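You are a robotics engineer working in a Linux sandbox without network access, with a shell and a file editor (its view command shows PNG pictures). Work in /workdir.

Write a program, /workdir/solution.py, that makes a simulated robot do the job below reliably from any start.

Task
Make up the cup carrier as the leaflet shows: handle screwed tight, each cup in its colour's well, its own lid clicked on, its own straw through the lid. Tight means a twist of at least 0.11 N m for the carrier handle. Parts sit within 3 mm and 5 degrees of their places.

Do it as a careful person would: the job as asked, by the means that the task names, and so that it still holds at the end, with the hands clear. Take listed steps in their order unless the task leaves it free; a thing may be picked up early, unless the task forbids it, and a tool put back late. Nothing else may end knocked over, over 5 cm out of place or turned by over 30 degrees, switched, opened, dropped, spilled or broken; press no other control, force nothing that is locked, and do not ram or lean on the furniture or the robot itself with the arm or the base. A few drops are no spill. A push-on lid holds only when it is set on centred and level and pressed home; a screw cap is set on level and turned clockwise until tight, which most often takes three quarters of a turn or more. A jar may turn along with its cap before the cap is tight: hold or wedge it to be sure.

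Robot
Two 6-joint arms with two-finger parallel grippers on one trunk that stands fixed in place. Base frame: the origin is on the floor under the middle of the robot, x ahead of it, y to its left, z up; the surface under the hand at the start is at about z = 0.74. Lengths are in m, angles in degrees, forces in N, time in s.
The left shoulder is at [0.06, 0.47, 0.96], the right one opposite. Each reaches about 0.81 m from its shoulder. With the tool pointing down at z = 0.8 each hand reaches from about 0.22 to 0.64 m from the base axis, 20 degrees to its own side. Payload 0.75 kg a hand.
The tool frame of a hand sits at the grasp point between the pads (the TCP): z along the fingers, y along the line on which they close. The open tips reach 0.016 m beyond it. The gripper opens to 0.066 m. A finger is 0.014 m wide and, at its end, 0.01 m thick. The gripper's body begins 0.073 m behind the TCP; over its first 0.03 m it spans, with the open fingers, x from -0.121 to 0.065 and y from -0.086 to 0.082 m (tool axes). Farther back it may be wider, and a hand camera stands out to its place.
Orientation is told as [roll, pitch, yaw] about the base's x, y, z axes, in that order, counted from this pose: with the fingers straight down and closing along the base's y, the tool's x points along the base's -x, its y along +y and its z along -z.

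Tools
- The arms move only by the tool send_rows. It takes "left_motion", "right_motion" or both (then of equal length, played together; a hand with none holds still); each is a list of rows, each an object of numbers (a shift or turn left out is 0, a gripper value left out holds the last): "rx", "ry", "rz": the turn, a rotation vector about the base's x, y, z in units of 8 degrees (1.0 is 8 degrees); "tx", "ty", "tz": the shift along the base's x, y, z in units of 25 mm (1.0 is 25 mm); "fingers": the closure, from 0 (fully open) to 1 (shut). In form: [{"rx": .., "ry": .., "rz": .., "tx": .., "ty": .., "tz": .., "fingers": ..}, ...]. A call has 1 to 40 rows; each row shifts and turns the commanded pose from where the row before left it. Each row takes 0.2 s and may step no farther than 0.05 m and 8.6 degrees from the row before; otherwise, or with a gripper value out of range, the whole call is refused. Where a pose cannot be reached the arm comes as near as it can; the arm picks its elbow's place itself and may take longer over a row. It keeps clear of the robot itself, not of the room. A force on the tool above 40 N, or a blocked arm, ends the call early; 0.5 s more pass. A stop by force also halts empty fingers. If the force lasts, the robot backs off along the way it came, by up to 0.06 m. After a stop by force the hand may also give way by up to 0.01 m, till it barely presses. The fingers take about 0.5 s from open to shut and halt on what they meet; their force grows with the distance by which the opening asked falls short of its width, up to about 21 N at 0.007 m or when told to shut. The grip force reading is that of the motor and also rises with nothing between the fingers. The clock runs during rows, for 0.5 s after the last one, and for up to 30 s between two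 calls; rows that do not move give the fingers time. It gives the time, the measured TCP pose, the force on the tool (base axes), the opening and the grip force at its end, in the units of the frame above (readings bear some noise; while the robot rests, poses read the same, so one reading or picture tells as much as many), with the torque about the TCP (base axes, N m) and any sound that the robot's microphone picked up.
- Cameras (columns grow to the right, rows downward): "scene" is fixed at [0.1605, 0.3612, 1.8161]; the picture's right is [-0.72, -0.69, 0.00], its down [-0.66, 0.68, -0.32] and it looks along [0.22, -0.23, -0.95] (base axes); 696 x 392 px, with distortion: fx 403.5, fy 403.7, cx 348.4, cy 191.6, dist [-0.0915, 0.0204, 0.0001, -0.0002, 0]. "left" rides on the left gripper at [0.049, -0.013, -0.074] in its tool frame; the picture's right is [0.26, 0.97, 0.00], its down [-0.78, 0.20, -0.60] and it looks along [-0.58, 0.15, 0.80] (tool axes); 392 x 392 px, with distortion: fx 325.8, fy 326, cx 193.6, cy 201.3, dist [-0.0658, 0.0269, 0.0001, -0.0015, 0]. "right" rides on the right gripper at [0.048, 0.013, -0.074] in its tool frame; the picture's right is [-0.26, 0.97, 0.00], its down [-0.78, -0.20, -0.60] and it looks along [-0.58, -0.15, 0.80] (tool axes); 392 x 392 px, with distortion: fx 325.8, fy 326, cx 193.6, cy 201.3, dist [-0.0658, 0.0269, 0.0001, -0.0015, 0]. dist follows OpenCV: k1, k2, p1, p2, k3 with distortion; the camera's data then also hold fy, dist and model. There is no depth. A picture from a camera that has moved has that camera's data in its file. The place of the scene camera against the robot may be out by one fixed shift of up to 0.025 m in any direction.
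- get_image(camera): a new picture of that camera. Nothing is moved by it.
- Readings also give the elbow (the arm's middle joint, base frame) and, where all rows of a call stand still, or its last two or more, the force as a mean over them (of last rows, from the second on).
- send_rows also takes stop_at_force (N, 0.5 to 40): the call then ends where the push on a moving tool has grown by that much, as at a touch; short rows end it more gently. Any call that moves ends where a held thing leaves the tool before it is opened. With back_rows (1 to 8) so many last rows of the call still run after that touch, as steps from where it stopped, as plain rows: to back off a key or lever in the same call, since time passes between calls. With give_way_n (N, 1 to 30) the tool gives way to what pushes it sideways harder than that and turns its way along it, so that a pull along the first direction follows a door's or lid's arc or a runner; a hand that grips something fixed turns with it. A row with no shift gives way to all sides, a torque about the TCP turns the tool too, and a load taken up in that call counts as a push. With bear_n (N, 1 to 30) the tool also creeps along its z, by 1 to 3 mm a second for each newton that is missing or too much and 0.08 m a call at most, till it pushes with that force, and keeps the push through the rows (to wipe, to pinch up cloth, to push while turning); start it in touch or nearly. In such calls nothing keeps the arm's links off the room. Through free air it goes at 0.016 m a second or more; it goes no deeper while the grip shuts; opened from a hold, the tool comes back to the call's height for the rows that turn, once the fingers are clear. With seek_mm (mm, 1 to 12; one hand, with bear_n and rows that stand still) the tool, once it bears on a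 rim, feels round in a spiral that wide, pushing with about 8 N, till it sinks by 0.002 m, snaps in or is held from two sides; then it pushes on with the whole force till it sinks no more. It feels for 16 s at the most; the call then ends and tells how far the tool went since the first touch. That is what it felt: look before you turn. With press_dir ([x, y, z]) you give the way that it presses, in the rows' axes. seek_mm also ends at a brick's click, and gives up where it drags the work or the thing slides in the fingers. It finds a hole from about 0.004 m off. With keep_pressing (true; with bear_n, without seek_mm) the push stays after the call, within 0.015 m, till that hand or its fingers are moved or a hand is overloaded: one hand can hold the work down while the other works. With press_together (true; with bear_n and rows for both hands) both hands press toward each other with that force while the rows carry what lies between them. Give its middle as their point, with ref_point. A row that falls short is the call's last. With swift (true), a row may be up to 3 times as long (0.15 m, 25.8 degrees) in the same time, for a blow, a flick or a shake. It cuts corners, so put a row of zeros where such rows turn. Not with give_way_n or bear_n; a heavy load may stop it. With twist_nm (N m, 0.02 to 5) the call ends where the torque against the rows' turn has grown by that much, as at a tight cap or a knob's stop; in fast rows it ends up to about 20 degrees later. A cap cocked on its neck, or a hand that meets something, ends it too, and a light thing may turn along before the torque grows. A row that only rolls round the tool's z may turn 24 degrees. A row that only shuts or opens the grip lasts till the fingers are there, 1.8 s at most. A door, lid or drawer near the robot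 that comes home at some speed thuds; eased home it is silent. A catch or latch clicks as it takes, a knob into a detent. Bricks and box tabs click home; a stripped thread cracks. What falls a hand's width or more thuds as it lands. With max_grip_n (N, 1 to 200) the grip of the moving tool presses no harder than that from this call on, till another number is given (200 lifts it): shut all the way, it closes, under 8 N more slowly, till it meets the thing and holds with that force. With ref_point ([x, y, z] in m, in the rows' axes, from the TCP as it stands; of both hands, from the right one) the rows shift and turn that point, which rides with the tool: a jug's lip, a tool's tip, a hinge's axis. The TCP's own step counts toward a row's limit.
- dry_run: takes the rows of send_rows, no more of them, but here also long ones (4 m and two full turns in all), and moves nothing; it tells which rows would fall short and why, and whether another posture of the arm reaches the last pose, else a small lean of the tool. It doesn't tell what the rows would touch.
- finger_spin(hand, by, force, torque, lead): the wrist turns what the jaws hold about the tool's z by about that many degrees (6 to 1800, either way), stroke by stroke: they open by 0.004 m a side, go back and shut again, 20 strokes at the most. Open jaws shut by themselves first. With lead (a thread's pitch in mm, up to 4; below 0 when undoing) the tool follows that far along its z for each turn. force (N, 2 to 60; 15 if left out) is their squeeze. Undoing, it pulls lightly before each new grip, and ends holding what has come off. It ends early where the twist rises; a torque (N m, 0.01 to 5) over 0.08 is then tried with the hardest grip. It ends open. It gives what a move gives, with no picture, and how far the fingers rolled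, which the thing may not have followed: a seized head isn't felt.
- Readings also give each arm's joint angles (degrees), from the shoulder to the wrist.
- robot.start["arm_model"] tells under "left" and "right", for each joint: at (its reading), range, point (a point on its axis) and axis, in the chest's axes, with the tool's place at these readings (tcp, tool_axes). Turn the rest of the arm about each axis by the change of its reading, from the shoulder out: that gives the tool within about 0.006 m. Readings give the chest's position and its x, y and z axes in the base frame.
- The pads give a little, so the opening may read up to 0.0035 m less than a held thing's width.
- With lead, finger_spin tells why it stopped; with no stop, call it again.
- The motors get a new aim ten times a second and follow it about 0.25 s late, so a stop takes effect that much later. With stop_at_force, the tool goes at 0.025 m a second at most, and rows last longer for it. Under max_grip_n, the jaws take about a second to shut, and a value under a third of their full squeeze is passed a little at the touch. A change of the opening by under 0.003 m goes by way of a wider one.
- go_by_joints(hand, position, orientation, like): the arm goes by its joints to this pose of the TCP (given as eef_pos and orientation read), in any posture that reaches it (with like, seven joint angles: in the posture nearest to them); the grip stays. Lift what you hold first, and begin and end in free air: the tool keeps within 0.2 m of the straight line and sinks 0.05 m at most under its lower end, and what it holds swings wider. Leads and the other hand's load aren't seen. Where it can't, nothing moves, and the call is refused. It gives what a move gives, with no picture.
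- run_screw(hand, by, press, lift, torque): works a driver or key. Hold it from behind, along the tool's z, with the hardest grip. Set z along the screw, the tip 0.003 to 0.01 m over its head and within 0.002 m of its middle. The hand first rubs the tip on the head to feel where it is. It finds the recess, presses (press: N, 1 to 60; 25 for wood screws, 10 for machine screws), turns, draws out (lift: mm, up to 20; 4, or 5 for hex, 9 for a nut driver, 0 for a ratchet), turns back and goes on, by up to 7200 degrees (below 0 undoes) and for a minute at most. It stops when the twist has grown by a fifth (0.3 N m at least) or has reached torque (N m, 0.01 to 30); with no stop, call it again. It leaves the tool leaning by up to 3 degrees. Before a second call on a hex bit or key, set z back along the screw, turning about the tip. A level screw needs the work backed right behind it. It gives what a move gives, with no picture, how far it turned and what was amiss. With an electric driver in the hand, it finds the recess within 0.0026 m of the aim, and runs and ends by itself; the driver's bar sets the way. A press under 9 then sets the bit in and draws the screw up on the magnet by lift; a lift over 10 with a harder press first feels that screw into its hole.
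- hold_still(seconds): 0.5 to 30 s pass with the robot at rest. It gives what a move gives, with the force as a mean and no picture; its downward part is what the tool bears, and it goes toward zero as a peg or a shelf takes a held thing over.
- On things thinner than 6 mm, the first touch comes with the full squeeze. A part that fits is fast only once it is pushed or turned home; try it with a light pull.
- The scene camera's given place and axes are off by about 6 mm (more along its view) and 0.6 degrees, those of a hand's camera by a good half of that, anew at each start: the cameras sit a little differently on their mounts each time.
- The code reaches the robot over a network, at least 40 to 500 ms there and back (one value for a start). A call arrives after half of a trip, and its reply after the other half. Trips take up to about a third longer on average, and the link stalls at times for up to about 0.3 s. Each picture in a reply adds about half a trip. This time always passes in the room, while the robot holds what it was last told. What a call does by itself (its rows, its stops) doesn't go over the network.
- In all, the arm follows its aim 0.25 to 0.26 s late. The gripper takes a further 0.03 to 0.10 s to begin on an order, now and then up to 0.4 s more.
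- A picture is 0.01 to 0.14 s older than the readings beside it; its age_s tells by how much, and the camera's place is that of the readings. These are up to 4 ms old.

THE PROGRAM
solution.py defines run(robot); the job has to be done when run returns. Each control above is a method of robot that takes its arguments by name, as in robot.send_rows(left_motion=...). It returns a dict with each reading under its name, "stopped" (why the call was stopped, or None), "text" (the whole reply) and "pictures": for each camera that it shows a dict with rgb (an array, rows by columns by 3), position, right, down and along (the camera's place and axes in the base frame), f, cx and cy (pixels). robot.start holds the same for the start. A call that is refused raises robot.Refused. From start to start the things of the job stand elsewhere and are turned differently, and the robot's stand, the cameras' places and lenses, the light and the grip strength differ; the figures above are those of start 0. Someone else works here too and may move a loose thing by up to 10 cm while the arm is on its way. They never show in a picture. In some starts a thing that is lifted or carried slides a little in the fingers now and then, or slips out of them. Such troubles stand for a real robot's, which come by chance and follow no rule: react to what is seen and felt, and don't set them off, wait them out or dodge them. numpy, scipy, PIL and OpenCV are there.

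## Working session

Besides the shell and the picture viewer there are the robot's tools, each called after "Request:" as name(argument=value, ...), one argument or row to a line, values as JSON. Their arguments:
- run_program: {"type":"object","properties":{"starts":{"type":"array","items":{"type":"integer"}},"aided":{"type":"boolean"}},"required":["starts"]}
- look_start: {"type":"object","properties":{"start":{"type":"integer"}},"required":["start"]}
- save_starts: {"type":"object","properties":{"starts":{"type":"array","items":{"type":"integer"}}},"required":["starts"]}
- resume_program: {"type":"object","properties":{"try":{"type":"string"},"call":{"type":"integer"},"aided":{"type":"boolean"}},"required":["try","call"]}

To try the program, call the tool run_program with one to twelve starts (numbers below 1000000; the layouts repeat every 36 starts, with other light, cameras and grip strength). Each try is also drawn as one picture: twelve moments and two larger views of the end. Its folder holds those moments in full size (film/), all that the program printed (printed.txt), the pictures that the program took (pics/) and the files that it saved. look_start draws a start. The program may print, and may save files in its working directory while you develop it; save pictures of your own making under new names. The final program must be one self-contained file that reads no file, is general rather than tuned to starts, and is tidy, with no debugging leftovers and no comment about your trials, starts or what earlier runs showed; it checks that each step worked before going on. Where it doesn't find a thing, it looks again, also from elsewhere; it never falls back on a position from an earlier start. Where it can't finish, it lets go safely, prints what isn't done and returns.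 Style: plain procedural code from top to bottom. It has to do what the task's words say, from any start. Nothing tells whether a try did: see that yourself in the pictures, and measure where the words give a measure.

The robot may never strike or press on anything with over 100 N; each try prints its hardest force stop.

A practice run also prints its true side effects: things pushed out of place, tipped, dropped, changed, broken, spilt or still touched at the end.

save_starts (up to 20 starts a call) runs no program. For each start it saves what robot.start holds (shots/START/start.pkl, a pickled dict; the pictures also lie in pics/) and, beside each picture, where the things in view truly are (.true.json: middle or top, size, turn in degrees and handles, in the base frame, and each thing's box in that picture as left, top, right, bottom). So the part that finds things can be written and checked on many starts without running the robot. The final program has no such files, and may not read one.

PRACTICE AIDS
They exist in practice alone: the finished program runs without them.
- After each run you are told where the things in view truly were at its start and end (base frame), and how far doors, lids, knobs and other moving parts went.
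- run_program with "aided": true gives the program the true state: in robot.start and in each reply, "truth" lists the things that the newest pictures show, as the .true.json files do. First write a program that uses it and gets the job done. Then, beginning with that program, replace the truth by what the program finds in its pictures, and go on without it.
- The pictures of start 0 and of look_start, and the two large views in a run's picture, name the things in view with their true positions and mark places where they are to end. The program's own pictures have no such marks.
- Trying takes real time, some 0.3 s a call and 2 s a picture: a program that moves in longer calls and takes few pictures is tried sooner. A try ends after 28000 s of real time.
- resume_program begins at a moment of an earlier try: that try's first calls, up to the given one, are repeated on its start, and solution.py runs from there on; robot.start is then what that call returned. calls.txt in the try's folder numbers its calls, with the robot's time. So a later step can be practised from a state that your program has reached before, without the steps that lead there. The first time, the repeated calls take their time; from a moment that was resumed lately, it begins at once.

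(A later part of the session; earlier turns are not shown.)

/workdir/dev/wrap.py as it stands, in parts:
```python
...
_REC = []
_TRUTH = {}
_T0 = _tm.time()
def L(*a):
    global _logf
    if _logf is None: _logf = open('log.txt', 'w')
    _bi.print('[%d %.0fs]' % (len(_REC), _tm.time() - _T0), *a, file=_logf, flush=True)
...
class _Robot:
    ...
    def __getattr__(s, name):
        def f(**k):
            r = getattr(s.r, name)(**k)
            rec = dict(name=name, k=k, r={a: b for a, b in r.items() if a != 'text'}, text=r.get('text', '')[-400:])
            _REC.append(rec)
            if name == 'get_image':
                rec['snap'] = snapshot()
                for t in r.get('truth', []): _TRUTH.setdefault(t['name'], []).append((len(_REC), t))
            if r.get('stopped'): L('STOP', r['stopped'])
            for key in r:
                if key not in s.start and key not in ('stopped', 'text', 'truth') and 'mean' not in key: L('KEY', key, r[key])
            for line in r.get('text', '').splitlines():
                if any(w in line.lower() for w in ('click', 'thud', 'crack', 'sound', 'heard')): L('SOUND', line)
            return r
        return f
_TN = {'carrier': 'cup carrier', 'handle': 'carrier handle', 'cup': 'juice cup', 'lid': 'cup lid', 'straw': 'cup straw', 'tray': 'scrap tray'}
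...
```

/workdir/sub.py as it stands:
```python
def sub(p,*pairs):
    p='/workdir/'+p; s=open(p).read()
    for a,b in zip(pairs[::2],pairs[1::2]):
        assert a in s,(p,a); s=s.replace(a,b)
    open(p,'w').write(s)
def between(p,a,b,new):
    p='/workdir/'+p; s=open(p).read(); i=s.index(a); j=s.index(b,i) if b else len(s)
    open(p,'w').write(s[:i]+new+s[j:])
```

```bash
cd /workdir && awk '/offs/{f=1} f' runs/012_start0/log.txt | awk '!/obs/ || /False/' | sed -E 's/ dq .* q / q /; s/ +/ /g' | cut -c1-190 | awk '/===== green cup/{s=1} /===== red lid/{s=0} /===== green lid/{s=1} /===== red straw/{s=0} !s'
```

```text
[72 198s] left offs [[-0.03 0.51 -0.35 1.33 0.29 -0.1 ]
 [ 0. -0.04 -0.1 -0.37 -0.38 -0. ]
 [ 0. -0. -0. 0. -0.01 0. ]] mount [ 0.19 -1.18 -4.45 3.06 -1.21 -0.57] lag [[ 0.1 0.02 -0.03 -0.13 -0.33 0.07]
 [ 0. -0.16 -0.03 -0.68 -0.17 0. ]
 [ 0.19 0.71 0.42 0.11 0.25 0.11]]
[72 198s] right offs [[ 0.36 0.14 -0.02 -1.25 -0.6 -0.64]
 [ 0. -0.01 -0.1 0.16 -0.03 -0. ]
 [ 0. -0. -0. 0. 0. -0. ]] mount [ 1.6 -2.29 -6.32 -4.17 -0. -0.73] lag [[-0.14 -0.07 -0.04 0.11 -0.1 0.03]
 [ 0. -0.13 -0.12 -0.2 -0.39 0. ]
 [ 0. 0.67 0.61 0.31 0.1 0.36]]
[72 198s] carrier None [385.5 135.1 764. ] err [4.5 1.1 1. ] tilt 0.1/0 yaw -100.0 age 0
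[72 198s] handle None [ 603.7 -181.3 839. ] err [ 6.7 -0.3 -1. ] tilt 0.5/0 yaw 1.0 age 0
[72 198s] tray None [489. 716.3 756.9] err [4. 6.3 1.9] tilt 0.6/0 yaw -90.0 age 28
[72 198s] red cup None [414.7 570.9 798.5] err [ 3.7 4.9 -0.5] tilt 0.4/0 yaw 2.0 age 0
[72 198s] red lid None [323.1 327.8 763.7] err [3.1 3.8 4.7] tilt 12.4/0 yaw 33.0 age 0
[72 198s] red straw None [ 440.4 -130.3 835.3] err [ 5.4 -0.3 0.3] tilt 0.6/0 yaw -90.0 age 0
[72 198s] green cup None [405.9 416.4 806.7] err [ 3.9 3.4 -0.3] tilt 0.5/0 yaw -179.0 age 0
[72 198s] green lid None [ 456.1 -286.2 754.9] err [ 6.1 -1.2 -0.1] tilt 7.2/8 yaw 115.0 age 0
[72 198s] green straw None [530.8 -64.8 836.8] err [5.8 0.2 1.8] tilt 0.3/0 yaw -90.0 age 0
[72 198s] blue cup None [589. 467.1 807.8] err [5. 4.1 0.8] tilt 0.4/0 yaw -105.0 age 0
[72 198s] blue lid None [ 339.4 -249.9 758.7] err [ 5.4 -1.9 -0.3] tilt 0.6/0 yaw -80.0 age 0
[72 198s] blue straw None [440.1 -59.8 835.9] err [5.1 0.2 0.9] tilt 0.3/0 yaw -90.0 age 0
[72 198s] {'trunk': array([-0.1, 0. , 0. ]), 'leaflet': array([0.62, 0.16, 0.74]), "leaflet's stand": array([0.76, 0.16, 0.74]), 'rack': array([ 0.43, -0.13, 0.74])}
[72 198s] CHECKPOINT survey call 72
[72 198s] ===== red cup
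[73 204s] KEY left joints allow a turn about the tool's z of [170.0, -170.0]
[73 204s] KEY hardest press of base, trunk or arm so far 43 N
[73 204s] KEY stops so far 1
[73 204s] fingers 0.066 left gap 66.3 grip 0.1 F [-0.9, -0.2, -1.0] T [0.04, -0.01, 0.02]
[74 206s] KEY left joints allow a turn about the tool's z of [170.0, -180.0]
[74 206s] KEY hardest press of base, trunk or arm so far 43 N
[74 206s] KEY stops so far 1
[74 206s] move left 11 err [ 2.91 -0.68 -0.12] q [15. 21. 91. 1. 82. 5.] F [5.6, 0.8, -0.4]
[75 207s] KEY taken 
[76 209s] KEY left joints allow a turn about the tool's z of [170.0, -170.0]
[76 209s] KEY hardest press of base, trunk or arm so far 43 N
[76 209s] KEY stops so far 1
[76 209s] move left 5 err [-1.56 -0.52 -0.71] q [14. 22. 98. 3. 75. 3.] F [-2.2, 0.0, -1.1]
[77 210s] KEY left joints allow a turn about the tool's z of [170.0, -170.0]
[77 210s] KEY hardest press of base, trunk or arm so far 43 N
[77 210s] KEY stops so far 1
[77 210s] move left 1 err [-1.12 -0.34 0.46] q [14. 22. 98. 3. 75. 3.] F [-5.9, -1.3, -1.2]
[78 211s] KEY left joints allow a turn about the tool's z of [170.0, -170.0]
[78 211s] KEY hardest press of base, trunk or arm so far 43 N
[78 211s] KEY stops so far 1
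[78 211s] move left 1 err [-1.04 -0.27 0.51] q [14. 22. 98. 3. 75. 4.] F [-3.8, -1.0, -1.3]
[79 212s] KEY left joints allow a turn about the tool's z of [170.0, -170.0]
[79 212s] KEY hardest press of base, trunk or arm so far 43 N
[79 212s] KEY stops so far 1
[79 212s] move left 1 err [0.07 0.05 0.03] q [14. 22. 97. 3. 76. 4.] F [0.2, 0.3, -0.9]
[80 213s] KEY taken 
[81 215s] KEY left joints allow a turn about the tool's z of [170.0, -170.0]
[81 215s] KEY hardest press of base, trunk or arm so far 43 N
[81 215s] KEY stops so far 1
[81 215s] move left 4 err [-1.14 0.95 0.35] q [ 14. 23. 101. 3. 70. 3.] F [1.0, 0.8, -1.5]
[82 216s] KEY left joints allow a turn about the tool's z of [170.0, -170.0]
[82 216s] KEY hardest press of base, trunk or arm so far 43 N
[82 216s] KEY stops so far 1
[82 216s] move left 1 err [-0.96 -0.33 -0.23] q [ 14. 23. 101. 3. 70. 3.] F [-3.0, -1.8, -2.4]
[83 217s] KEY left joints allow a turn about the tool's z of [170.0, -170.0]
[83 217s] KEY hardest press of base, trunk or arm so far 43 N
[83 217s] KEY stops so far 1
[83 217s] move left 1 err [ 0.06 0.24 -0.18] q [ 14. 23. 101. 3. 70. 3.] F [4.6, 1.7, -0.6]
[84 219s] KEY left joints allow a turn about the tool's z of [170.0, -170.0]
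[84 219s] KEY hardest press of base, trunk or arm so far 43 N
[84 219s] KEY stops so far 1
[84 219s] fingers 0 left gap 50.2 grip 21.5 F [1.0, 0.6, 0.8] T [0.07, -0.21, 0.0]
[85 221s] KEY left joints allow a turn about the tool's z of [170.0, -170.0]
[85 221s] KEY hardest press of base, trunk or arm so far 43 N
[85 221s] KEY stops so far 1
[85 221s] move left 4 err [ 0.78 -0.34 -0.25] q [14. 20. 99. 3. 75. 4.] F [1.6, 0.1, -2.6]
[86 222s] KEY taken 
[86 223s] == red cup in carrier: [-433.6 -48.3 30.1] tilt 0.5 | [413.6 570. 829.7] err [2.6 4. 0.7] tilt 0.4/0 yaw 1.0 age 0
[86 223s] grip 0.0 [[-0.26 0.02 -0.97]
 [ 0. 0. 0.11]]
[87 228s] KEY left joints allow a turn about the tool's z of [170.0, -170.0]
[87 228s] KEY hardest press of base, trunk or arm so far 43 N
[87 228s] KEY stops so far 1
[87 228s] move left 18 err [-0.48 -0.67 -0.41] q [-43. 26. 84. 0. 86. -3.] F [2.8, -3.7, 0.1]
[88 229s] KEY taken 
[89 239s] KEY right joints allow a turn about the tool's z of [80.0, -260.0]
[89 239s] KEY hardest press of base, trunk or arm so far 43 N
[89 239s] KEY stops so far 1
[89 239s] move right 34 err [1.88 0.43 0.16] q [73. 35. 71. 4. 32. 90.] F [-0.9, -4.3, -0.6]
[90 240s] KEY taken 
[91 246s] KEY right joints allow a turn about the tool's z of [30.0, -320.0]
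[91 246s] KEY hardest press of base, trunk or arm so far 43 N
[91 246s] KEY stops so far 1
[91 246s] move right 10 err [2.6 0.49 4.71] q [ 80. 52. 46. -33. 44. 145.] F [-1.2, -8.0, -0.6]
[92 247s] KEY taken 
[92 247s] obs right red lid False 0.37/54 [322.6 327.8 763.6] err [2.6 3.8 4.6] tilt 12.3/0 yaw 33.0 age 0
[93 250s] KEY left joints allow a turn about the tool's z of [170.0, -170.0]
[93 250s] KEY hardest press of base, trunk or arm so far 43 N
[93 250s] KEY stops so far 1
[93 250s] move left 2 err [0.81 0.07 1.04] q [-43. 26. 84. 1. 85. -3.] F [-3.1, 1.6, -1.2]
[94 251s] KEY left joints allow a turn about the tool's z of [170.0, -170.0]
[94 251s] KEY hardest press of base, trunk or arm so far 43 N
[94 251s] KEY stops so far 1
[94 251s] move left 1 err [ 0.16 -0.18 0.44] q [-43. 27. 84. 1. 85. -3.] F [0.0, 0.0, -0.2]
[95 252s] KEY taken 
[96 255s] KEY left joints allow a turn about the tool's z of [170.0, -170.0]
[96 255s] KEY hardest press of base, trunk or arm so far 43 N
[96 255s] KEY stops so far 1
[96 255s] move left 1 err [ 0.91 -0.45 0.47] q [-43. 27. 84. 1. 85. -3.] F [3.1, -2.4, 0.5]
[97 256s] KEY left joints allow a turn about the tool's z of [170.0, -170.0]
[97 256s] KEY hardest press of base, trunk or arm so far 43 N
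[97 256s] KEY stops so far 1
[97 256s] move left 1 err [ 0.51 -0.06 0.08] q [-43. 27. 84. 1. 85. -3.] F [5.3, -6.2, 0.4]
[98 258s] KEY left joints allow a turn about the tool's z of [170.0, -170.0]
[98 258s] KEY hardest press of base, trunk or arm so far 43 N
[98 258s] KEY stops so far 1
[98 258s] move left 1 err [0.03 0.34 0. ] q [-43. 27. 84. 1. 85. -3.] F [0.0, 1.2, -1.8]
[99 259s] KEY taken 
[99 259s] == red cup in carrier: [-54.6 -31.3 53.4] tilt 0.0 | [363.6 193.7 854.2] err [3.6 1.7 1.2] tilt 0.4/1 yaw -48.0 age 0
[100 262s] KEY left joints allow a turn about the tool's z of [170.0, -170.0]
[100 262s] KEY hardest press of base, trunk or arm so far 43 N
[100 262s] KEY stops so far 1
[100 262s] move left 4 err [-0.49 0.71 2.15] q [-43. 28. 85. 1. 83. -3.] F [-5.5, 6.0, -1.1]
[100 262s] short 0.0021553741268960577 left gap 50.2 grip 20.8 F [-5.5, 6.0, -1.1] T [-0.14, -0.18, -0.01]
[101 264s] KEY left joints allow a turn about the tool's z of [170.0, -170.0]
[101 264s] KEY hardest press of base, trunk or arm so far 43 N
[101 264s] KEY stops so far 1
[101 264s] move left 7 err [ 0.11 -0. 1.75] q [-43. 30. 87. 1. 79. -3.] F [-3.8, 3.8, -1.4]
[101 264s] short 0.001754020151013778 left gap 50.2 grip 21.4 F [-3.8, 3.8, -1.4] T [-0.13, -0.16, -0.04]
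[102 266s] KEY left joints allow a turn about the tool's z of [170.0, -170.0]
[102 266s] KEY hardest press of base, trunk or arm so far 43 N
[102 266s] KEY stops so far 1
[102 266s] fingers 0.066 left gap 65.7 grip 0.2 F [0.3, 0.4, 1.0] T [-0.03, -0.07, -0.01]
[103 267s] KEY left joints allow a turn about the tool's z of [170.0, -170.0]
[103 267s] KEY hardest press of base, trunk or arm so far 43 N
[103 267s] KEY stops so far 1
[103 267s] move left 8 err [-0.55 -1.03 0.12] q [-43. 29. 75. 1. 92. -3.] F [5.1, -4.3, 1.5]
[104 268s] KEY taken 
[104 269s] == red cup in carrier: [-52.7 -31.5 12.9] tilt 1.7 | [362.8 194. 813.5] err [3.8 1. 0.5] tilt 1.4/0 yaw -48.0 age 0
[104 269s] CHECKPOINT red_cup call 104
[142 346s] ===== red lid
[143 351s] KEY right joints allow a turn about the tool's z of [170.0, -170.0]
[143 351s] KEY hardest press of base, trunk or arm so far 43 N
[143 351s] KEY stops so far 1
[143 351s] move right 25 err [-2.71 -0.99 -1.57] q [ -5. -35. 116. -0. 85. -0.] F [-2.6, -0.4, -3.3]
[144 352s] KEY left joints allow a turn about the tool's z of [310.0, -30.0]
[144 352s] KEY hardest press of base, trunk or arm so far 43 N
[144 352s] KEY stops so far 1
[144 352s] fingers 0.048 left gap 48.2 grip 0.0 F [2.8, -1.9, -0.2] T [0.07, 0.16, 0.0]
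[145 355s] KEY left joints allow a turn about the tool's z of [150.0, -190.0]
[145 355s] KEY hardest press of base, trunk or arm so far 43 N
[145 355s] KEY stops so far 1
[145 355s] move left 24 err [-0.42 0.91 -0.01] q [-26. 12. 118. -2. 60. 22.] F [3.2, -0.4, -0.7]
[146 356s] KEY taken 
[147 358s] KEY left joints allow a turn about the tool's z of [150.0, -190.0]
[147 358s] KEY hardest press of base, trunk or arm so far 43 N
[147 358s] KEY stops so far 1
[147 358s] move left 5 err [ 0.37 -0.6 -0.38] q [-27. 13. 127. -4. 44. 23.] F [0.6, -1.8, -3.3]
[148 359s] KEY taken 
[149 361s] KEY left joints allow a turn about the tool's z of [150.0, -190.0]
[149 361s] KEY hardest press of base, trunk or arm so far 43 N
[149 361s] KEY stops so far 1
[149 361s] move left 4 err [ 0.77 -1.31 1.51] q [-27. 19. 127. -4. 39. 22.] F [-0.6, 0.0, -2.2]
[150 363s] KEY left joints allow a turn about the tool's z of [150.0, -190.0]
[150 363s] KEY hardest press of base, trunk or arm so far 43 N
[150 363s] KEY stops so far 1
[150 363s] move left 1 err [ 1.34 -1.11 1.36] q [-27. 19. 127. -4. 38. 23.] F [1.9, -0.3, 3.6]
[151 365s] KEY left joints allow a turn about the tool's z of [150.0, -190.0]
[151 365s] KEY hardest press of base, trunk or arm so far 43 N
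[151 365s] KEY stops so far 1
[151 365s] move left 1 err [ 1.08 -1.14 1.43] q [-27. 19. 127. -4. 38. 23.] F [-1.3, 0.3, -0.3]
[152 367s] KEY left joints allow a turn about the tool's z of [150.0, -190.0]
[152 367s] KEY hardest press of base, trunk or arm so far 43 N
[152 367s] KEY stops so far 1
[152 367s] move left 1 err [ 1.18 -0.86 1.31] q [-27. 19. 127. -4. 38. 23.] F [-1.8, 0.9, 2.6]
[153 369s] KEY left joints allow a turn about the tool's z of [150.0, -190.0]
[153 369s] KEY hardest press of base, trunk or arm so far 43 N
[153 369s] KEY stops so far 1
[153 369s] move left 1 err [ 1.23 -0.82 1.33] q [-27. 19. 127. -4. 39. 23.] F [-1.4, 0.8, 3.2]
[154 371s] KEY left joints allow a turn about the tool's z of [150.0, -190.0]
[154 371s] KEY hardest press of base, trunk or arm so far 43 N
[154 371s] KEY stops so far 1
[154 371s] fingers 0 left gap 20.5 grip 21.0 F [-1.8, 1.6, 3.0] T [0.11, -0.32, -0.03]
[155 373s] KEY left joints allow a turn about the tool's z of [150.0, -190.0]
[155 373s] KEY hardest press of base, trunk or arm so far 43 N
[155 373s] KEY stops so far 1
[155 373s] move left 4 err [-0.35 0.68 -2.15] q [-27. 14. 127. -4. 44. 22.] F [3.6, -1.0, -3.4]
[156 375s] KEY taken 
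[156 375s] == red lid in red cup: [-127. 68.5 24.4] tilt 1.5 | [320.4 327.4 787.2] err [2.4 2.4 0.2] tilt 2.6/2 yaw 26.0 age 0
[156 375s] grip 0.13333333333333333 [[-0.05 -0.02 -1. ]
 [ 0.01 0. 0.03]]
[157 380s] KEY left joints allow a turn about the tool's z of [130.0, -220.0]
[157 380s] KEY hardest press of base, trunk or arm so far 43 N
[157 380s] KEY stops so far 1
[157 380s] move left 13 err [-0.3 -0.25 -2.83] q [-42. 18. 94. -0. 71. 46.] F [-0.2, 0.2, -1.0]
[158 383s] KEY taken 
[159 396s] KEY right joints allow a turn about the tool's z of [90.0, -250.0]
[159 396s] KEY hardest press of base, trunk or arm so far 43 N
[159 396s] KEY stops so far 1
[160 397s] KEY right joints allow a turn about the tool's z of [90.0, -250.0]
[160 397s] KEY hardest press of base, trunk or arm so far 43 N
[160 397s] KEY stops so far 1
[160 397s] move right 39 err [-1.24 -2.15 -2.55] q [ 83. 37. 79. -54. 40. 79.] F [-0.4, -4.5, -2.9]
[161 398s] KEY taken 
[161 399s] obs right green cup False 0.38/34 [342.5 86.6 812.7] err [ 1.5 -0.4 -0.3] tilt 1.7/0 yaw -76.0 age 0
[162 401s] KEY left joints allow a turn about the tool's z of [130.0, -220.0]
[162 401s] KEY hardest press of base, trunk or arm so far 43 N
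[162 401s] KEY stops so far 1
[162 401s] move left 2 err [-0.7 -0.73 -2.56] q [-44. 18. 96. 1. 69. 44.] F [0.5, 0.3, -0.5]
[163 403s] KEY left joints allow a turn about the tool's z of [130.0, -220.0]
[163 403s] KEY hardest press of base, trunk or arm so far 43 N
[163 403s] KEY stops so far 1
[163 403s] move left 1 err [-0.47 0.51 -1.76] q [-44. 18. 96. 1. 70. 44.] F [3.7, -4.1, 0.2]
[164 404s] KEY left joints allow a turn about the tool's z of [130.0, -220.0]
[164 404s] KEY hardest press of base, trunk or arm so far 43 N
[164 404s] KEY stops so far 1
[164 404s] move left 1 err [ 0.56 -0.5 -0.46] q [-44. 18. 95. 1. 70. 44.] F [3.1, -3.8, -0.9]
[165 406s] KEY left joints allow a turn about the tool's z of [130.0, -220.0]
[165 406s] KEY hardest press of base, trunk or arm so far 43 N
[165 406s] KEY stops so far 1
[165 406s] move left 1 err [-0.94 0.79 -0.39] q [-44. 17. 96. 1. 70. 44.] F [0.0, -0.2, -1.0]
[166 408s] KEY left joints allow a turn about the tool's z of [130.0, -220.0]
[166 408s] KEY hardest press of base, trunk or arm so far 43 N
[166 408s] KEY stops so far 1
[166 408s] move left 1 err [ 0.5 -0.47 0.46] q [-44. 18. 95. 1. 70. 44.] F [2.2, -0.7, -0.8]
[167 409s] KEY taken 
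[168 411s] KEY left joints allow a turn about the tool's z of [130.0, -220.0]
[168 411s] KEY hardest press of base, trunk or arm so far 43 N
[168 411s] KEY stops so far 1
[168 411s] move left 1 err [-0.91 0.84 -1.37] q [-44. 18. 96. 1. 70. 44.] F [-2.2, 2.7, -1.7]
[169 413s] KEY left joints allow a turn about the tool's z of [130.0, -220.0]
[169 413s] KEY hardest press of base, trunk or arm so far 43 N
[169 413s] KEY stops so far 1
[169 413s] move left 1 err [ 0.47 -0.6 0.86] q [-44. 18. 95. 1. 70. 44.] F [4.3, -4.2, 0.9]
[170 415s] KEY left joints allow a turn about the tool's z of [130.0, -220.0]
[170 415s] KEY hardest press of base, trunk or arm so far 43 N
[170 415s] KEY stops so far 1
[170 415s] move left 1 err [-0.21 0.05 -1.22] q [-44. 18. 96. 1. 69. 44.] F [0.9, -0.7, 0.1]
< truncated lines 234-248 >
...-0.02]
[175 423s] KEY left joints allow a turn about the tool's z of [130.0, -220.0]
[175 423s] KEY hardest press of base, trunk or arm so far 43 N
[175 423s] KEY stops so far 1
[175 423s] move left 2 err [-0.55 0.35 -1.26] q [-44. 19. 97. 1. 67. 44.] F [1.7, -0.4, -0.1]
[175 423s] short -0.001255507619667303 left gap 19.8 grip 20.6 F [1.7, -0.4, -0.1] T [0.14, 0.08, -0.02]
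[176 426s] KEY left joints allow a turn about the tool's z of [130.0, -220.0]
[176 426s] KEY heard snap
[176 426s] KEY hardest press of base, trunk or arm so far 43 N
[176 426s] KEY stops so far 1
[176 426s] SOUND heard: snap
[176 426s] move left 2 err [ 0.12 -0.06 1.64] q [-44. 19. 97. 1. 67. 44.] F [-3.3, 3.9, 0.4]
[176 426s] short 0.0015965325093548755 left gap 19.7 grip 21.3 F [-3.3, 3.9, 0.4] T [0.03, 0.08, 0.03]
[177 427s] KEY taken 
[177 428s] == red lid in red cup: [ 0.3 -0.2 112.3] tilt 0.2 | [362.9 194.2 876.2] err [3.9 1.2 0.2] tilt 0.7/0 yaw -17.0 age 0
[178 430s] KEY left joints allow a turn about the tool's z of [130.0, -220.0]
[178 430s] KEY hardest press of base, trunk or arm so far 43 N
[178 430s] KEY stops so far 1
[178 430s] move left 4 err [ 1.9 -1.26 4.57] q [-43. 19. 97. 1. 66. 44.] F [0.3, -1.1, 6.4]
[178 430s] press 4 red lid in red cup: [ 0.6 -0. 111.8] tilt 0.3 left gap 19.7 grip 21.6 F [0.3, -1.1, 6.4] T [0.1, 0.03, 0.0]
[179 433s] KEY left joints allow a turn about the tool's z of [130.0, -220.0]
[179 433s] KEY hardest press of base, trunk or arm so far 43 N
[179 433s] KEY stops so far 1
[179 433s] move left 4 err [ 2.89 -1.78 8.06] q [-43. 19. 97. 1. 66. 44.] F [2.6, -1.7, 10.8]
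[179 433s] press 8 red lid in red cup: [ -0.2 -0. 111.6] tilt 0.3 left gap 19.7 grip 21.1 F [2.6, -1.7, 10.8] T [0.23, 0.14, 0.02]
[180 436s] KEY left joints allow a turn about the tool's z of [130.0, -220.0]
[180 436s] KEY hardest press of base, trunk or arm so far 43 N
[180 436s] KEY stops so far 1
[180 436s] move left 4 err [ 4.42 -2.44 11.4 ] q [-43. 19. 97. 1. 66. 44.] F [0.8, -0.5, 13.3]
[180 436s] press 12 red lid in red cup: [ -0.5 0.3 111.2] tilt 0.3 left gap 19.7 grip 20.8 F [0.8, -0.5, 13.3] T [0.25, -0.04, -0.02]
[181 439s] KEY left joints allow a turn about the tool's z of [130.0, -220.0]
[181 439s] KEY hardest press of base, trunk or arm so far 43 N
[181 439s] KEY stops so far 1
[181 439s] move left 4 err [ 6.47 -3.83 15.77] q [-43. 19. 97. 1. 66. 44.] F [-3.2, 2.6, 15.5]
[181 439s] press 17 red lid in red cup: [ -0.4 0.3 111.1] tilt 0.3 left gap 19.7 grip 20.7 F [-3.2, 2.6, 15.5] T [-0.15, -0.26, -0.04]
[182 442s] KEY left joints allow a turn about the tool's z of [130.0, -220.0]
[182 442s] KEY hardest press of base, trunk or arm so far 43 N
[182 442s] KEY stops so far 1
[182 442s] move left 4 err [ 9.2 -6.02 20.98] q [-43. 19. 97. 1. 66. 44.] F [0.5, -1.8, 25.5]
[182 442s] press 23 red lid in red cup: [ 0.3 0.1 110.8] tilt 0.4 left gap 19.7 grip 21.0 F [0.5, -1.8, 25.5] T [0.02, -0.37, -0.02]
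[183 443s] KEY taken 
[183 443s] == red lid in red cup: [ 0.1 -0.1 110.9] tilt 0.3 | [362.9 194.5 874.8] err [ 3.9 1.5 -1.2] tilt 0.7/0 yaw -18.0 age 0
[184 446s] KEY left joints allow a turn about the tool's z of [130.0, -220.0]
[184 446s] KEY hardest press of base, trunk or arm so far 43 N
[184 446s] KEY stops so far 1
[184 446s] move left 1 err [ 0.07 -0.21 0.4 ] q [-43. 19. 97. 1. 66. 44.] F [-2.3, 1.1, 0.9]
[185 448s] KEY left joints allow a turn about the tool's z of [130.0, -220.0]
[185 448s] KEY hardest press of base, trunk or arm so far 43 N
[185 448s] KEY stops so far 1
[185 448s] fingers 0.048 left gap 47.5 grip 0.0 F [0.2, 0.9, 1.4] T [0.0, 0.01, 0.02]
[186 451s] KEY left joints allow a turn about the tool's z of [130.0, -220.0]
[186 451s] KEY hardest press of base, trunk or arm so far 43 N
[186 451s] KEY stops so far 1
[186 451s] move left 8 err [-0.34 1.11 -2.13] q [-43. 15. 90. 1. 78. 44.] F [-0.2, 0.3, -0.5]
[187 451s] KEY taken 
[187 452s] == red lid in red cup: [ 0.1 0.5 111.9] tilt 0.5 | [363.4 194.9 875.8] err [ 3.4 1.9 -0.2] tilt 0.0/0 yaw -17.0 age 0
[187 452s] CHECKPOINT red_lid call 187
[245 579s] ===== red straw
[246 585s] KEY right joints allow a turn about the tool's z of [170.0, -170.0]
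[246 585s] KEY hardest press of base, trunk or arm so far 43 N
[246 585s] KEY stops so far 1
[246 585s] move right 32 err [-1.81 -0.65 -0.16] q [ -5. -35. 115. 0. 85. -0.] F [-2.8, 1.1, -2.2]
[247 586s] KEY left joints allow a turn about the tool's z of [300.0, -40.0]
[247 586s] KEY hardest press of base, trunk or arm so far 43 N
[247 586s] KEY stops so far 1
[247 586s] fingers 0.034 left gap 33.3 grip 0.1 F [-0.9, 0.1, 0.9] T [0.16, -0.05, 0.17]
[248 591s] KEY left joints allow a turn about the tool's z of [140.0, -200.0]
[248 591s] KEY hardest press of base, trunk or arm so far 43 N
[248 591s] KEY stops so far 1
[249 595s] KEY left joints allow a turn about the tool's z of [80.0, -260.0]
[249 595s] KEY hardest press of base, trunk or arm so far 43 N
[249 595s] KEY stops so far 1
[249 595s] move left 65 err [-1.4 0.35 0.9 ] q [-68. 35. 80. 73. 29. 91.] F [0.9, -1.7, 0.7]
[250 596s] KEY taken 
[251 598s] KEY left joints allow a turn about the tool's z of [70.0, -270.0]
[251 598s] KEY hardest press of base, trunk or arm so far 43 N
[251 598s] KEY stops so far 1
[251 598s] move left 5 err [-1.56 -0.4 1.36] q [-66. 43. 69. 69. 28. 98.] F [-1.5, 3.5, 0.0]
[252 599s] KEY left joints allow a turn about the tool's z of [70.0, -270.0]
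[252 599s] KEY hardest press of base, trunk or arm so far 43 N
[252 599s] KEY stops so far 1
[252 599s] move left 1 err [-0.66 -0.05 -0.16] q [-66. 43. 69. 69. 29. 97.] F [-1.5, 4.2, -0.3]
[253 600s] KEY taken 
[254 602s] KEY left joints allow a turn about the tool's z of [70.0, -280.0]
[254 602s] KEY hardest press of base, trunk or arm so far 43 N
[254 602s] KEY stops so far 1
[254 602s] move left 4 err [-1.34 0.26 0.48] q [-65. 49. 61. 64. 29. 103.] F [-2.4, 3.3, -0.7]
[255 603s] KEY left joints allow a turn about the tool's z of [70.0, -280.0]
[255 603s] KEY hardest press of base, trunk or arm so far 43 N
[255 603s] KEY stops so far 1
[255 603s] move left 1 err [-0.62 -0.3 1.24] q [-65. 49. 61. 65. 28. 103.] F [3.6, -6.2, -0.8]
[256 604s] KEY left joints allow a turn about the tool's z of [70.0, -280.0]
[256 604s] KEY hardest press of base, trunk or arm so far 43 N
[256 604s] KEY stops so far 1
[256 604s] move left 1 err [-0.13 1.19 -0.22] q [-65. 49. 61. 65. 28. 103.] F [-0.6, 0.8, -0.6]
[257 605s] KEY left joints allow a turn about the tool's z of [70.0, -280.0]
[257 605s] KEY hardest press of base, trunk or arm so far 43 N
[257 605s] KEY stops so far 1
[257 605s] move left 1 err [-0.96 0.18 0.1 ] q [-65. 49. 61. 64. 28. 103.] F [1.0, 0.4, -0.1]
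[258 607s] KEY left joints allow a turn about the tool's z of [70.0, -280.0]
[258 607s] KEY hardest press of base, trunk or arm so far 43 N
[258 607s] KEY stops so far 1
[258 607s] fingers 0 left gap 6.7 grip 21.1 F [-0.2, -1.6, 0.6] T [0.06, 0.08, 0.1]
[259 610s] KEY left joints allow a turn about the tool's z of [60.0, -290.0]
[259 610s] KEY hardest press of base, trunk or arm so far 43 N
[259 610s] KEY stops so far 1
[259 610s] move left 7 err [ 0.26 0.21 -5.56] q [-65. 46. 58. 54. 32. 115.] F [-1.0, 0.9, -2.2]
[260 611s] KEY taken 
[260 611s] == red straw in red lid: [330.8 73.5 -67.3] tilt 2.9 | [ 442.8 -132.6 885.7] err [ 7.8 -2.6 0.7] tilt 2.6/0 yaw -90.0 age 0
[260 611s] grip 0.3 [[-0.85 0.01 -0.53]
 [ 0.01 -0. 0.16]]
[261 615s] KEY left joints allow a turn about the tool's z of [100.0, -240.0]
[261 615s] KEY hardest press of base, trunk or arm so far 43 N
[261 615s] KEY stops so far 1
[261 615s] move left 17 err [0.83 0.11 1.37] q [-67. 9. 95. 56. 90. 73.] F [0.2, 1.0, -0.3]
[262 617s] KEY taken 
[263 623s] KEY right joints allow a turn about the tool's z of [230.0, -110.0]
[263 623s] KEY hardest press of base, trunk or arm so far 43 N
[263 623s] KEY stops so far 1
[263 623s] move right 22 err [1.31 1.03 2.94] q [ 57. 17. 85. 4. 45. -58.] F [1.6, 0.7, 0.9]
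[264 624s] KEY taken 
[264 625s] obs right green cup False 0.15/26 [343.8 85.7 814. ] err [ 3.8 -0.3 1. ] tilt 1.1/0 yaw -78.0 age 0
[265 636s] KEY right joints allow a turn about the tool's z of [20.0, -320.0]
[265 636s] KEY hardest press of base, trunk or arm so far 43 N
[265 636s] KEY stops so far 1
[266 638s] KEY right joints allow a turn about the tool's z of [10.0, -340.0]
[266 638s] KEY hardest press of base, trunk or arm so far 43 N
[266 638s] KEY stops so far 1
[266 638s] move right 44 err [ 1.25 -0.21 0.33] q [ 46. 50. 48. 62. 47. 165.] F [5.7, 6.1, 0.1]
[267 639s] KEY taken 
[268 645s] KEY right joints allow a turn about the tool's z of [30.0, -310.0]
[268 645s] KEY hardest press of base, trunk or arm so far 43 N
[268 645s] KEY stops so far 1
[268 645s] move right 7 err [-1.45 0.58 3.28] q [ 38. 56. 33. 72. 63. 136.] F [-11.5, -7.6, -1.3]
[269 646s] KEY taken 
[269 647s] obs right red cup False 0.48/21 [363.8 192.7 812.2] err [ 3.8 -0.3 -0.8] tilt 1.0/0 yaw -49.0 age 0
[269 647s] obs right green cup False 0.39/18 [343.5 85.4 813.3] err [ 3.5 -0.6 0.3] tilt 0.9/0 yaw -78.0 age 0
[270 649s] KEY left joints allow a turn about the tool's z of [100.0, -240.0]
[270 649s] KEY hardest press of base, trunk or arm so far 43 N
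[270 649s] KEY stops so far 1
[270 649s] move left 2 err [ 0.36 -2.11 -0.14] q [-68. 11. 96. 59. 90. 71.] F [2.7, -4.9, -0.6]
[271 651s] KEY left joints allow a turn about the tool's z of [100.0, -240.0]
[271 651s] KEY hardest press of base, trunk or arm so far 43 N
[271 651s] KEY stops so far 1
[271 651s] move left 1 err [-0.84 0.72 -0.55] q [-68. 10. 97. 59. 90. 70.] F [0.8, 0.4, -0.3]
[272 652s] KEY left joints allow a turn about the tool's z of [100.0, -240.0]
[272 652s] KEY hardest press of base, trunk or arm so far 43 N
[272 652s] KEY stops so far 1
[272 652s] move left 1 err [-0.18 -0.13 -0.02] q [-68. 10. 97. 59. 90. 70.] F [2.0, -4.8, 1.5]
[273 653s] KEY taken 
[273 653s] obs left carrier False 0.49/39 [385.2 133.5 763.6] err [ 4.2 -0.5 0.6] tilt 0.2/0 yaw -100.0 age 0
[274 655s] KEY left joints allow a turn about the tool's z of [100.0, -240.0]
[274 655s] KEY hardest press of base, trunk or arm so far 43 N
[274 655s] KEY stops so far 1
[274 655s] move left 1 err [-0.03 0.14 -0.12] q [-68. 10. 97. 59. 90. 70.] F [0.0, -1.2, -0.2]
[275 657s] KEY taken 
[275 657s] obs left carrier False 0.45/38 [385.1 133.4 763.6] err [ 4.1 -0.6 0.6] tilt 0.2/0 yaw -100.0 age 0
[275 657s] obs left red straw False 0.50/20 [363.3 193.8 984.9] err [ 3.3 -0.2 0.9] tilt 0.3/0 yaw -22.0 age 0
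[275 657s] == red straw in red lid: [ 0.2 0.2 31.9] tilt 0.2 | [363.4 193.7 984.9] err [ 3.4 -0.3 0.9] tilt 0.3/0 yaw -22.0 age 0
[276 660s] KEY left joints allow a turn about the tool's z of [100.0, -240.0]
[276 660s] KEY hardest press of base, trunk or arm so far 43 N
[276 660s] KEY stops so far 1
[276 660s] move left 4 err [ 0.2 -0.37 0.61] q [-68. 11. 98. 59. 89. 68.] F [-1.1, 3.1, -1.7]
[276 660s] short 0.0006161820891804615 left gap 6.7 grip 21.2 F [-1.1, 3.1, -1.7] T [-0.15, 0.0, -0.16]
[277 662s] KEY left joints allow a turn about the tool's z of [100.0, -240.0]
[277 662s] KEY hardest press of base, trunk or arm so far 43 N
[277 662s] KEY stops so far 1
[277 662s] move left 3 err [ 0.13 -0.17 0.86] q [-68. 12. 99. 59. 88. 67.] F [-0.6, 2.0, -2.1]
[277 662s] short 0.0008530393098256095 left gap 6.7 grip 21.2 F [-0.6, 2.0, -2.1] T [-0.14, 0.0, -0.17]
[278 665s] KEY left joints allow a turn about the tool's z of [110.0, -240.0]
[278 665s] KEY hardest press of base, trunk or arm so far 43 N
[278 665s] KEY stops so far 1
[278 665s] move left 5 err [ 0.04 0.23 -1.05] q [-68. 13. 101. 59. 86. 64.] F [2.9, -4.6, -0.3]
[278 665s] short -0.0010400566897572905 left gap 6.7 grip 21.0 F [2.9, -4.6, -0.3] T [0.02, 0.06, 0.14]
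[279 668s] KEY left joints allow a turn about the tool's z of [110.0, -230.0]
[279 668s] KEY hardest press of base, trunk or arm so far 43 N
[279 668s] KEY stops so far 1
[279 668s] move left 11 err [-0.39 0.43 0.74] q [-68. 17. 105. 60. 82. 57.] F [0.5, -2.3, 0.2]
[279 668s] short 0.0007322122136477621 left gap 6.7 grip 21.9 F [0.5, -2.3, 0.2] T [-0.02, 0.08, 0.19]
[280 672s] KEY left joints allow a turn about the tool's z of [120.0, -220.0]
[280 672s] KEY hardest press of base, trunk or arm so far 43 N
[280 672s] KEY stops so far 1
[280 672s] move left 9 err [-0.02 -0.11 -1.06] q [-68. 22. 107. 61. 79. 51.] F [0.4, 0.3, -0.4]
[280 672s] short -0.0010620377085244128 left gap 6.7 grip 20.6 F [0.4, 0.3, -0.4] T [-0.08, 0.11, 0.02]
[281 674s] KEY left joints allow a turn about the tool's z of [120.0, -220.0]
[281 674s] KEY hardest press of base, trunk or arm so far 43 N
[281 674s] KEY stops so far 1
[281 674s] move left 3 err [-0.28 0.4 0.99] q [-68. 23. 107. 61. 78. 50.] F [0.6, -2.6, 0.3]
[281 674s] short 0.0009937295372448585 left gap 6.7 grip 20.8 F [0.6, -2.6, 0.3] T [0.09, 0.0, 0.15]
[282 675s] KEY taken 
[282 675s] obs left carrier False 0.43/21 [385.1 133.4 763.6] err [ 4.1 -0.6 0.6] tilt 0.2/0 yaw -100.0 age 0
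[282 675s] == red straw in red lid: [ 0.3 0.2 -107. ] tilt 0.3 | [363.3 193.5 846. ] err [3.3 0.5 0. ] tilt 0.4/0 yaw -22.0 age 0
[283 677s] KEY left joints allow a turn about the tool's z of [120.0, -220.0]
[283 677s] KEY hardest press of base, trunk or arm so far 43 N
[283 677s] KEY stops so far 1
[283 677s] fingers 0.034 left gap 34.0 grip 0.1 F [-1.6, 2.2, 0.4] T [-0.06, 0.08, -0.05]
[284 679s] KEY left joints allow a turn about the tool's z of [120.0, -220.0]
[284 679s] KEY hardest press of base, trunk or arm so far 43 N
[284 679s] KEY stops so far 1
[284 679s] move left 8 err [ 0.53 -0.23 -1.91] q [-76. 22. 102. 56. 87. 52.] F [-0.2, -1.2, -1.4]
[285 680s] KEY taken 
[285 680s] == red straw in red lid: [ 0.5 0.2 -107.5] tilt 0.4 | [364.1 192.8 845.7] err [ 4.1 -0.2 0.7] tilt 0.4/0 yaw -22.0 age 0
[285 680s] CHECKPOINT red_straw call 285
[285 680s] carrier None [384.9 133.4 763.7] err [ 3.9 -0.6 0.7] tilt 0.1/0 yaw -100.0 age 0
[285 680s] handle None [ 602.7 -181.9 839.3] err [ 5.7 -0.9 -0.7] tilt 0.5/0 yaw 1.0 age 0
[285 680s] tray None [488.7 715.6 756. ] err [3.7 5.6 1. ] tilt 0.5/0 yaw -90.0 age 249
[285 680s] red cup carrier [363.4 192.7 812.3] err [ 3.4 -0.3 -0.7] tilt 0.8/0 yaw -49.0 age 0
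[285 680s] red lid red cup [363.3 193.4 876.7] err [3.3 0.4 0.7] tilt 0.2/0 yaw -17.0 age 0
[285 680s] red straw red lid [364.1 192.8 845.7] err [ 4.1 -0.2 0.7] tilt 0.4/0 yaw -22.0 age 0
[285 680s] green cup carrier [343.3 85.3 813.5] err [ 3.3 -0.7 0.5] tilt 0.9/0 yaw -78.0 age 0
[285 680s] green lid green cup [343.7 85.4 876.7] err [ 3.7 -0.6 0.7] tilt 0.2/0 yaw -147.0 age 0
[285 680s] green straw None [530. -65.4 836.8] err [ 5. -0.4 1.8] tilt 0.3/0 yaw -90.0 age 0
[285 680s] blue cup None [588.6 466.3 807.2] err [4.6 3.3 0.2] tilt 0.3/0 yaw -105.0 age 0
[285 680s] blue lid None [ 338.4 -250.1 759.5] err [ 4.4 -2.1 0.5] tilt 0.3/0 yaw -80.0 age 0
[285 680s] blue straw None [439.4 -60.4 836.1] err [ 4.4 -0.4 1.1] tilt 0.2/0 yaw -90.0 age 0
```

```bash
cd /workdir && python3 - <<'EOF'
from sub import *
between('dev/wrap.py','            for key in r:','            return r\n        return f','''            if r.get('heard'): L('HEARD', r['heard'])
            hard = r.get('hardest press of base, trunk or arm so far')
            if hard and hard != _SEEN.get('hard'): L('ARMPRESS', hard); _SEEN['hard'] = hard
            for key in r:
                if key not in s.start and key not in _SEEN: L('KEY', key, r[key]); _SEEN[key] = 1
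''')
sub('dev/wrap.py','_TRUTH = {}\n','_TRUTH = {}\n_SEEN = {}\n')
EOF
grep -v -E "KEY (left|right|taken|stops)|obs" runs/012_start0/log.txt | grep -B6 -A3 -m1 "hardest" | cut -c1-220; grep -m3 STOP runs/012_start0/log.txt; echo; grep -v -E "KEY (left|right|taken|stops)" runs/012_start18/log.txt | awk '/=====/{f=1} f' | grep -v -E "obs.*(blue|green|carrier|straw|lid|handle|tray)" | sed -E 's/ dq .* q / q /; s/ +/ /g' | cut -c1-170 | head -30; grep -c hardest runs/012_start18/log.txt
```

```text
[41 100s]   move left 13 err [ 0.24 -0.77 -0.74] dq [-0.02  0.09  0.03 -0.15  0.13 -0.01] q [  50.    7.   94.  -29.   63. -161.] F [1.4, 1.8, -0.2]
[43 103s]   move left 6 err [-0.14 -1.26 -0.32] dq [-0.13 -0.14  0.19  0.06 -0.03 -0.35] q [  53.   -5.  100.  -45.   78. -144.] F [0.3, 0.2, 0.0]
[45 109s]   move left 30 err [ 0.4  -0.45  1.08] dq [-0.51 -0.02 -0.17  0.43  0.   -0.31] q [  4. -35. 115.   0.  85.  -0.] F [-2.2, -1.5, 0.3]
[46 112s]   move right 10 err [ 2.75 -1.1  -1.96] dq [-0.16  0.53 -0.24  0.04 -0.2  -0.3 ] q [ -8.   2. 103.  48.  96. -12.] F [5.7, -0.8, 1.4]
[48 116s] STOP stopped in row 21 (right hand): the arm was blocked (forearm on something outside); the commanded pose is now the measured one
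[48 116s] KEY the right forearm leant on something, up to 45 N 
[48 116s] KEY hardest press of base, trunk or arm so far 43 N
[48 116s] KEY stopped in row 21 (right hand) the arm was blocked (forearm on something outside); the commanded pose is now the measured one
[49 117s] KEY the right forearm leant on something, up to 36 N 
[49 117s] KEY hardest press of base, trunk or arm so far 43 N
[48 116s] STOP stopped in row 21 (right hand): the arm was blocked (forearm on something outside); the commanded pose is now the measured one

[58 153s] ===== red cup
[59 165s] fingers 0.066 left gap 66.2 grip 0.0 F [-0.2, 0.3, 0.1] T [0.0, -0.04, -0.01]
[60 168s] move left 16 err [0.5 0.9 1.6] q [ 44. 35. 82. -17. 85. 130.] F [3.2, 3.4, -0.4]
[61 169s] obs left red cup True 0.67/159 [393.4 640. 775.3] err [-5.6 5. -2.7] tilt 72.5/72 yaw -26.0 age 0
[62 171s] move left 6 err [ 0.05 -0.71 0.81] q [ 43. 36. 89. -18. 78. 132.] F [-4.7, -4.4, -0.3]
[63 172s] move left 1 err [0.5 1.01 0.27] q [ 43. 36. 89. -18. 78. 132.] F [1.6, 1.4, -0.3]
[64 173s] move left 1 err [0.11 0.86 0.63] q [ 43. 36. 89. -18. 78. 132.] F [-3.1, -3.5, -1.0]
[65 174s] move left 1 err [-0.71 -0.57 0.08] q [ 43. 36. 89. -18. 78. 132.] F [-4.4, -3.4, -0.9]
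[66 176s] obs left red cup True 0.82/190 [393.4 640.5 775.8] err [-5.6 5.5 -2.2] tilt 72.4/72 yaw -26.0 age 0
[67 177s] move left 4 err [1.31 1.05 0.91] q [ 42. 37. 92. -19. 73. 133.] F [-3.1, -3.4, 0.2]
[68 178s] move left 1 err [-0.73 0.09 -0.21] q [ 42. 37. 93. -19. 73. 133.] F [1.1, 0.5, -2.1]
[69 179s] fingers 0 left gap 49.8 grip 33.0 F [-0.1, 0.4, 0.1] T [-0.01, 0.05, -0.04]
[70 181s] move left 4 err [-0.11 0.6 -1.36] q [ 42. 34. 92. -18. 77. 132.] F [2.4, 3.1, -2.8]
[71 182s] obs left red cup True 0.97/164 [393.1 642.1 804.2] err [-4.9 6.1 -1.8] tilt 71.3/72 yaw -26.0 age 0
[71 182s] == red cup in carrier: [-380.2 -103.8 37. ] tilt 72.4 | [393.1 642.1 804.2] err [-4.9 6.1 -1.8] tilt 71.3/72 yaw -26.0 age 0
[71 182s] grip 0.2 [[-0.7 -0.01 -0.72]
 [ 0. -0. 0.11]]
[72 185s] STOP stopped in row 13 (left hand): the held thing left the tool; the commanded pose is now the measured one
[72 185s] KEY stopped in row 13 (left hand) the held thing left the tool; the commanded pose is now the measured one
[72 185s] Traceback (most recent call last):
 File "solution.py", line 1528, in run
 try: job(_Robot(robot))
 ~~~^^^^^^^^^^^^^^^
 File "solution.py", line 1591, in job
 for name in ('red cup', 'green cup', 'red lid', 'green lid', 'red straw'): do(name)
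 ~~^^^^^^
 File "solution.py", line 1566, in do
 hover(hand, name, stages, {'cup': 0.04, 'lid': 0.018, 'straw': 0.14}[k], 0.0007); look(hand, name)
 ~~~~~^^^^^^^^^^^^^^^^^^^^^^^^^^^^^^^^^^^^^^^^^^^^^^^^^^^^^^^^^^^^^^^^^^^^^^^^^^^
 File "solution.py", line 1450, in hover
0
```

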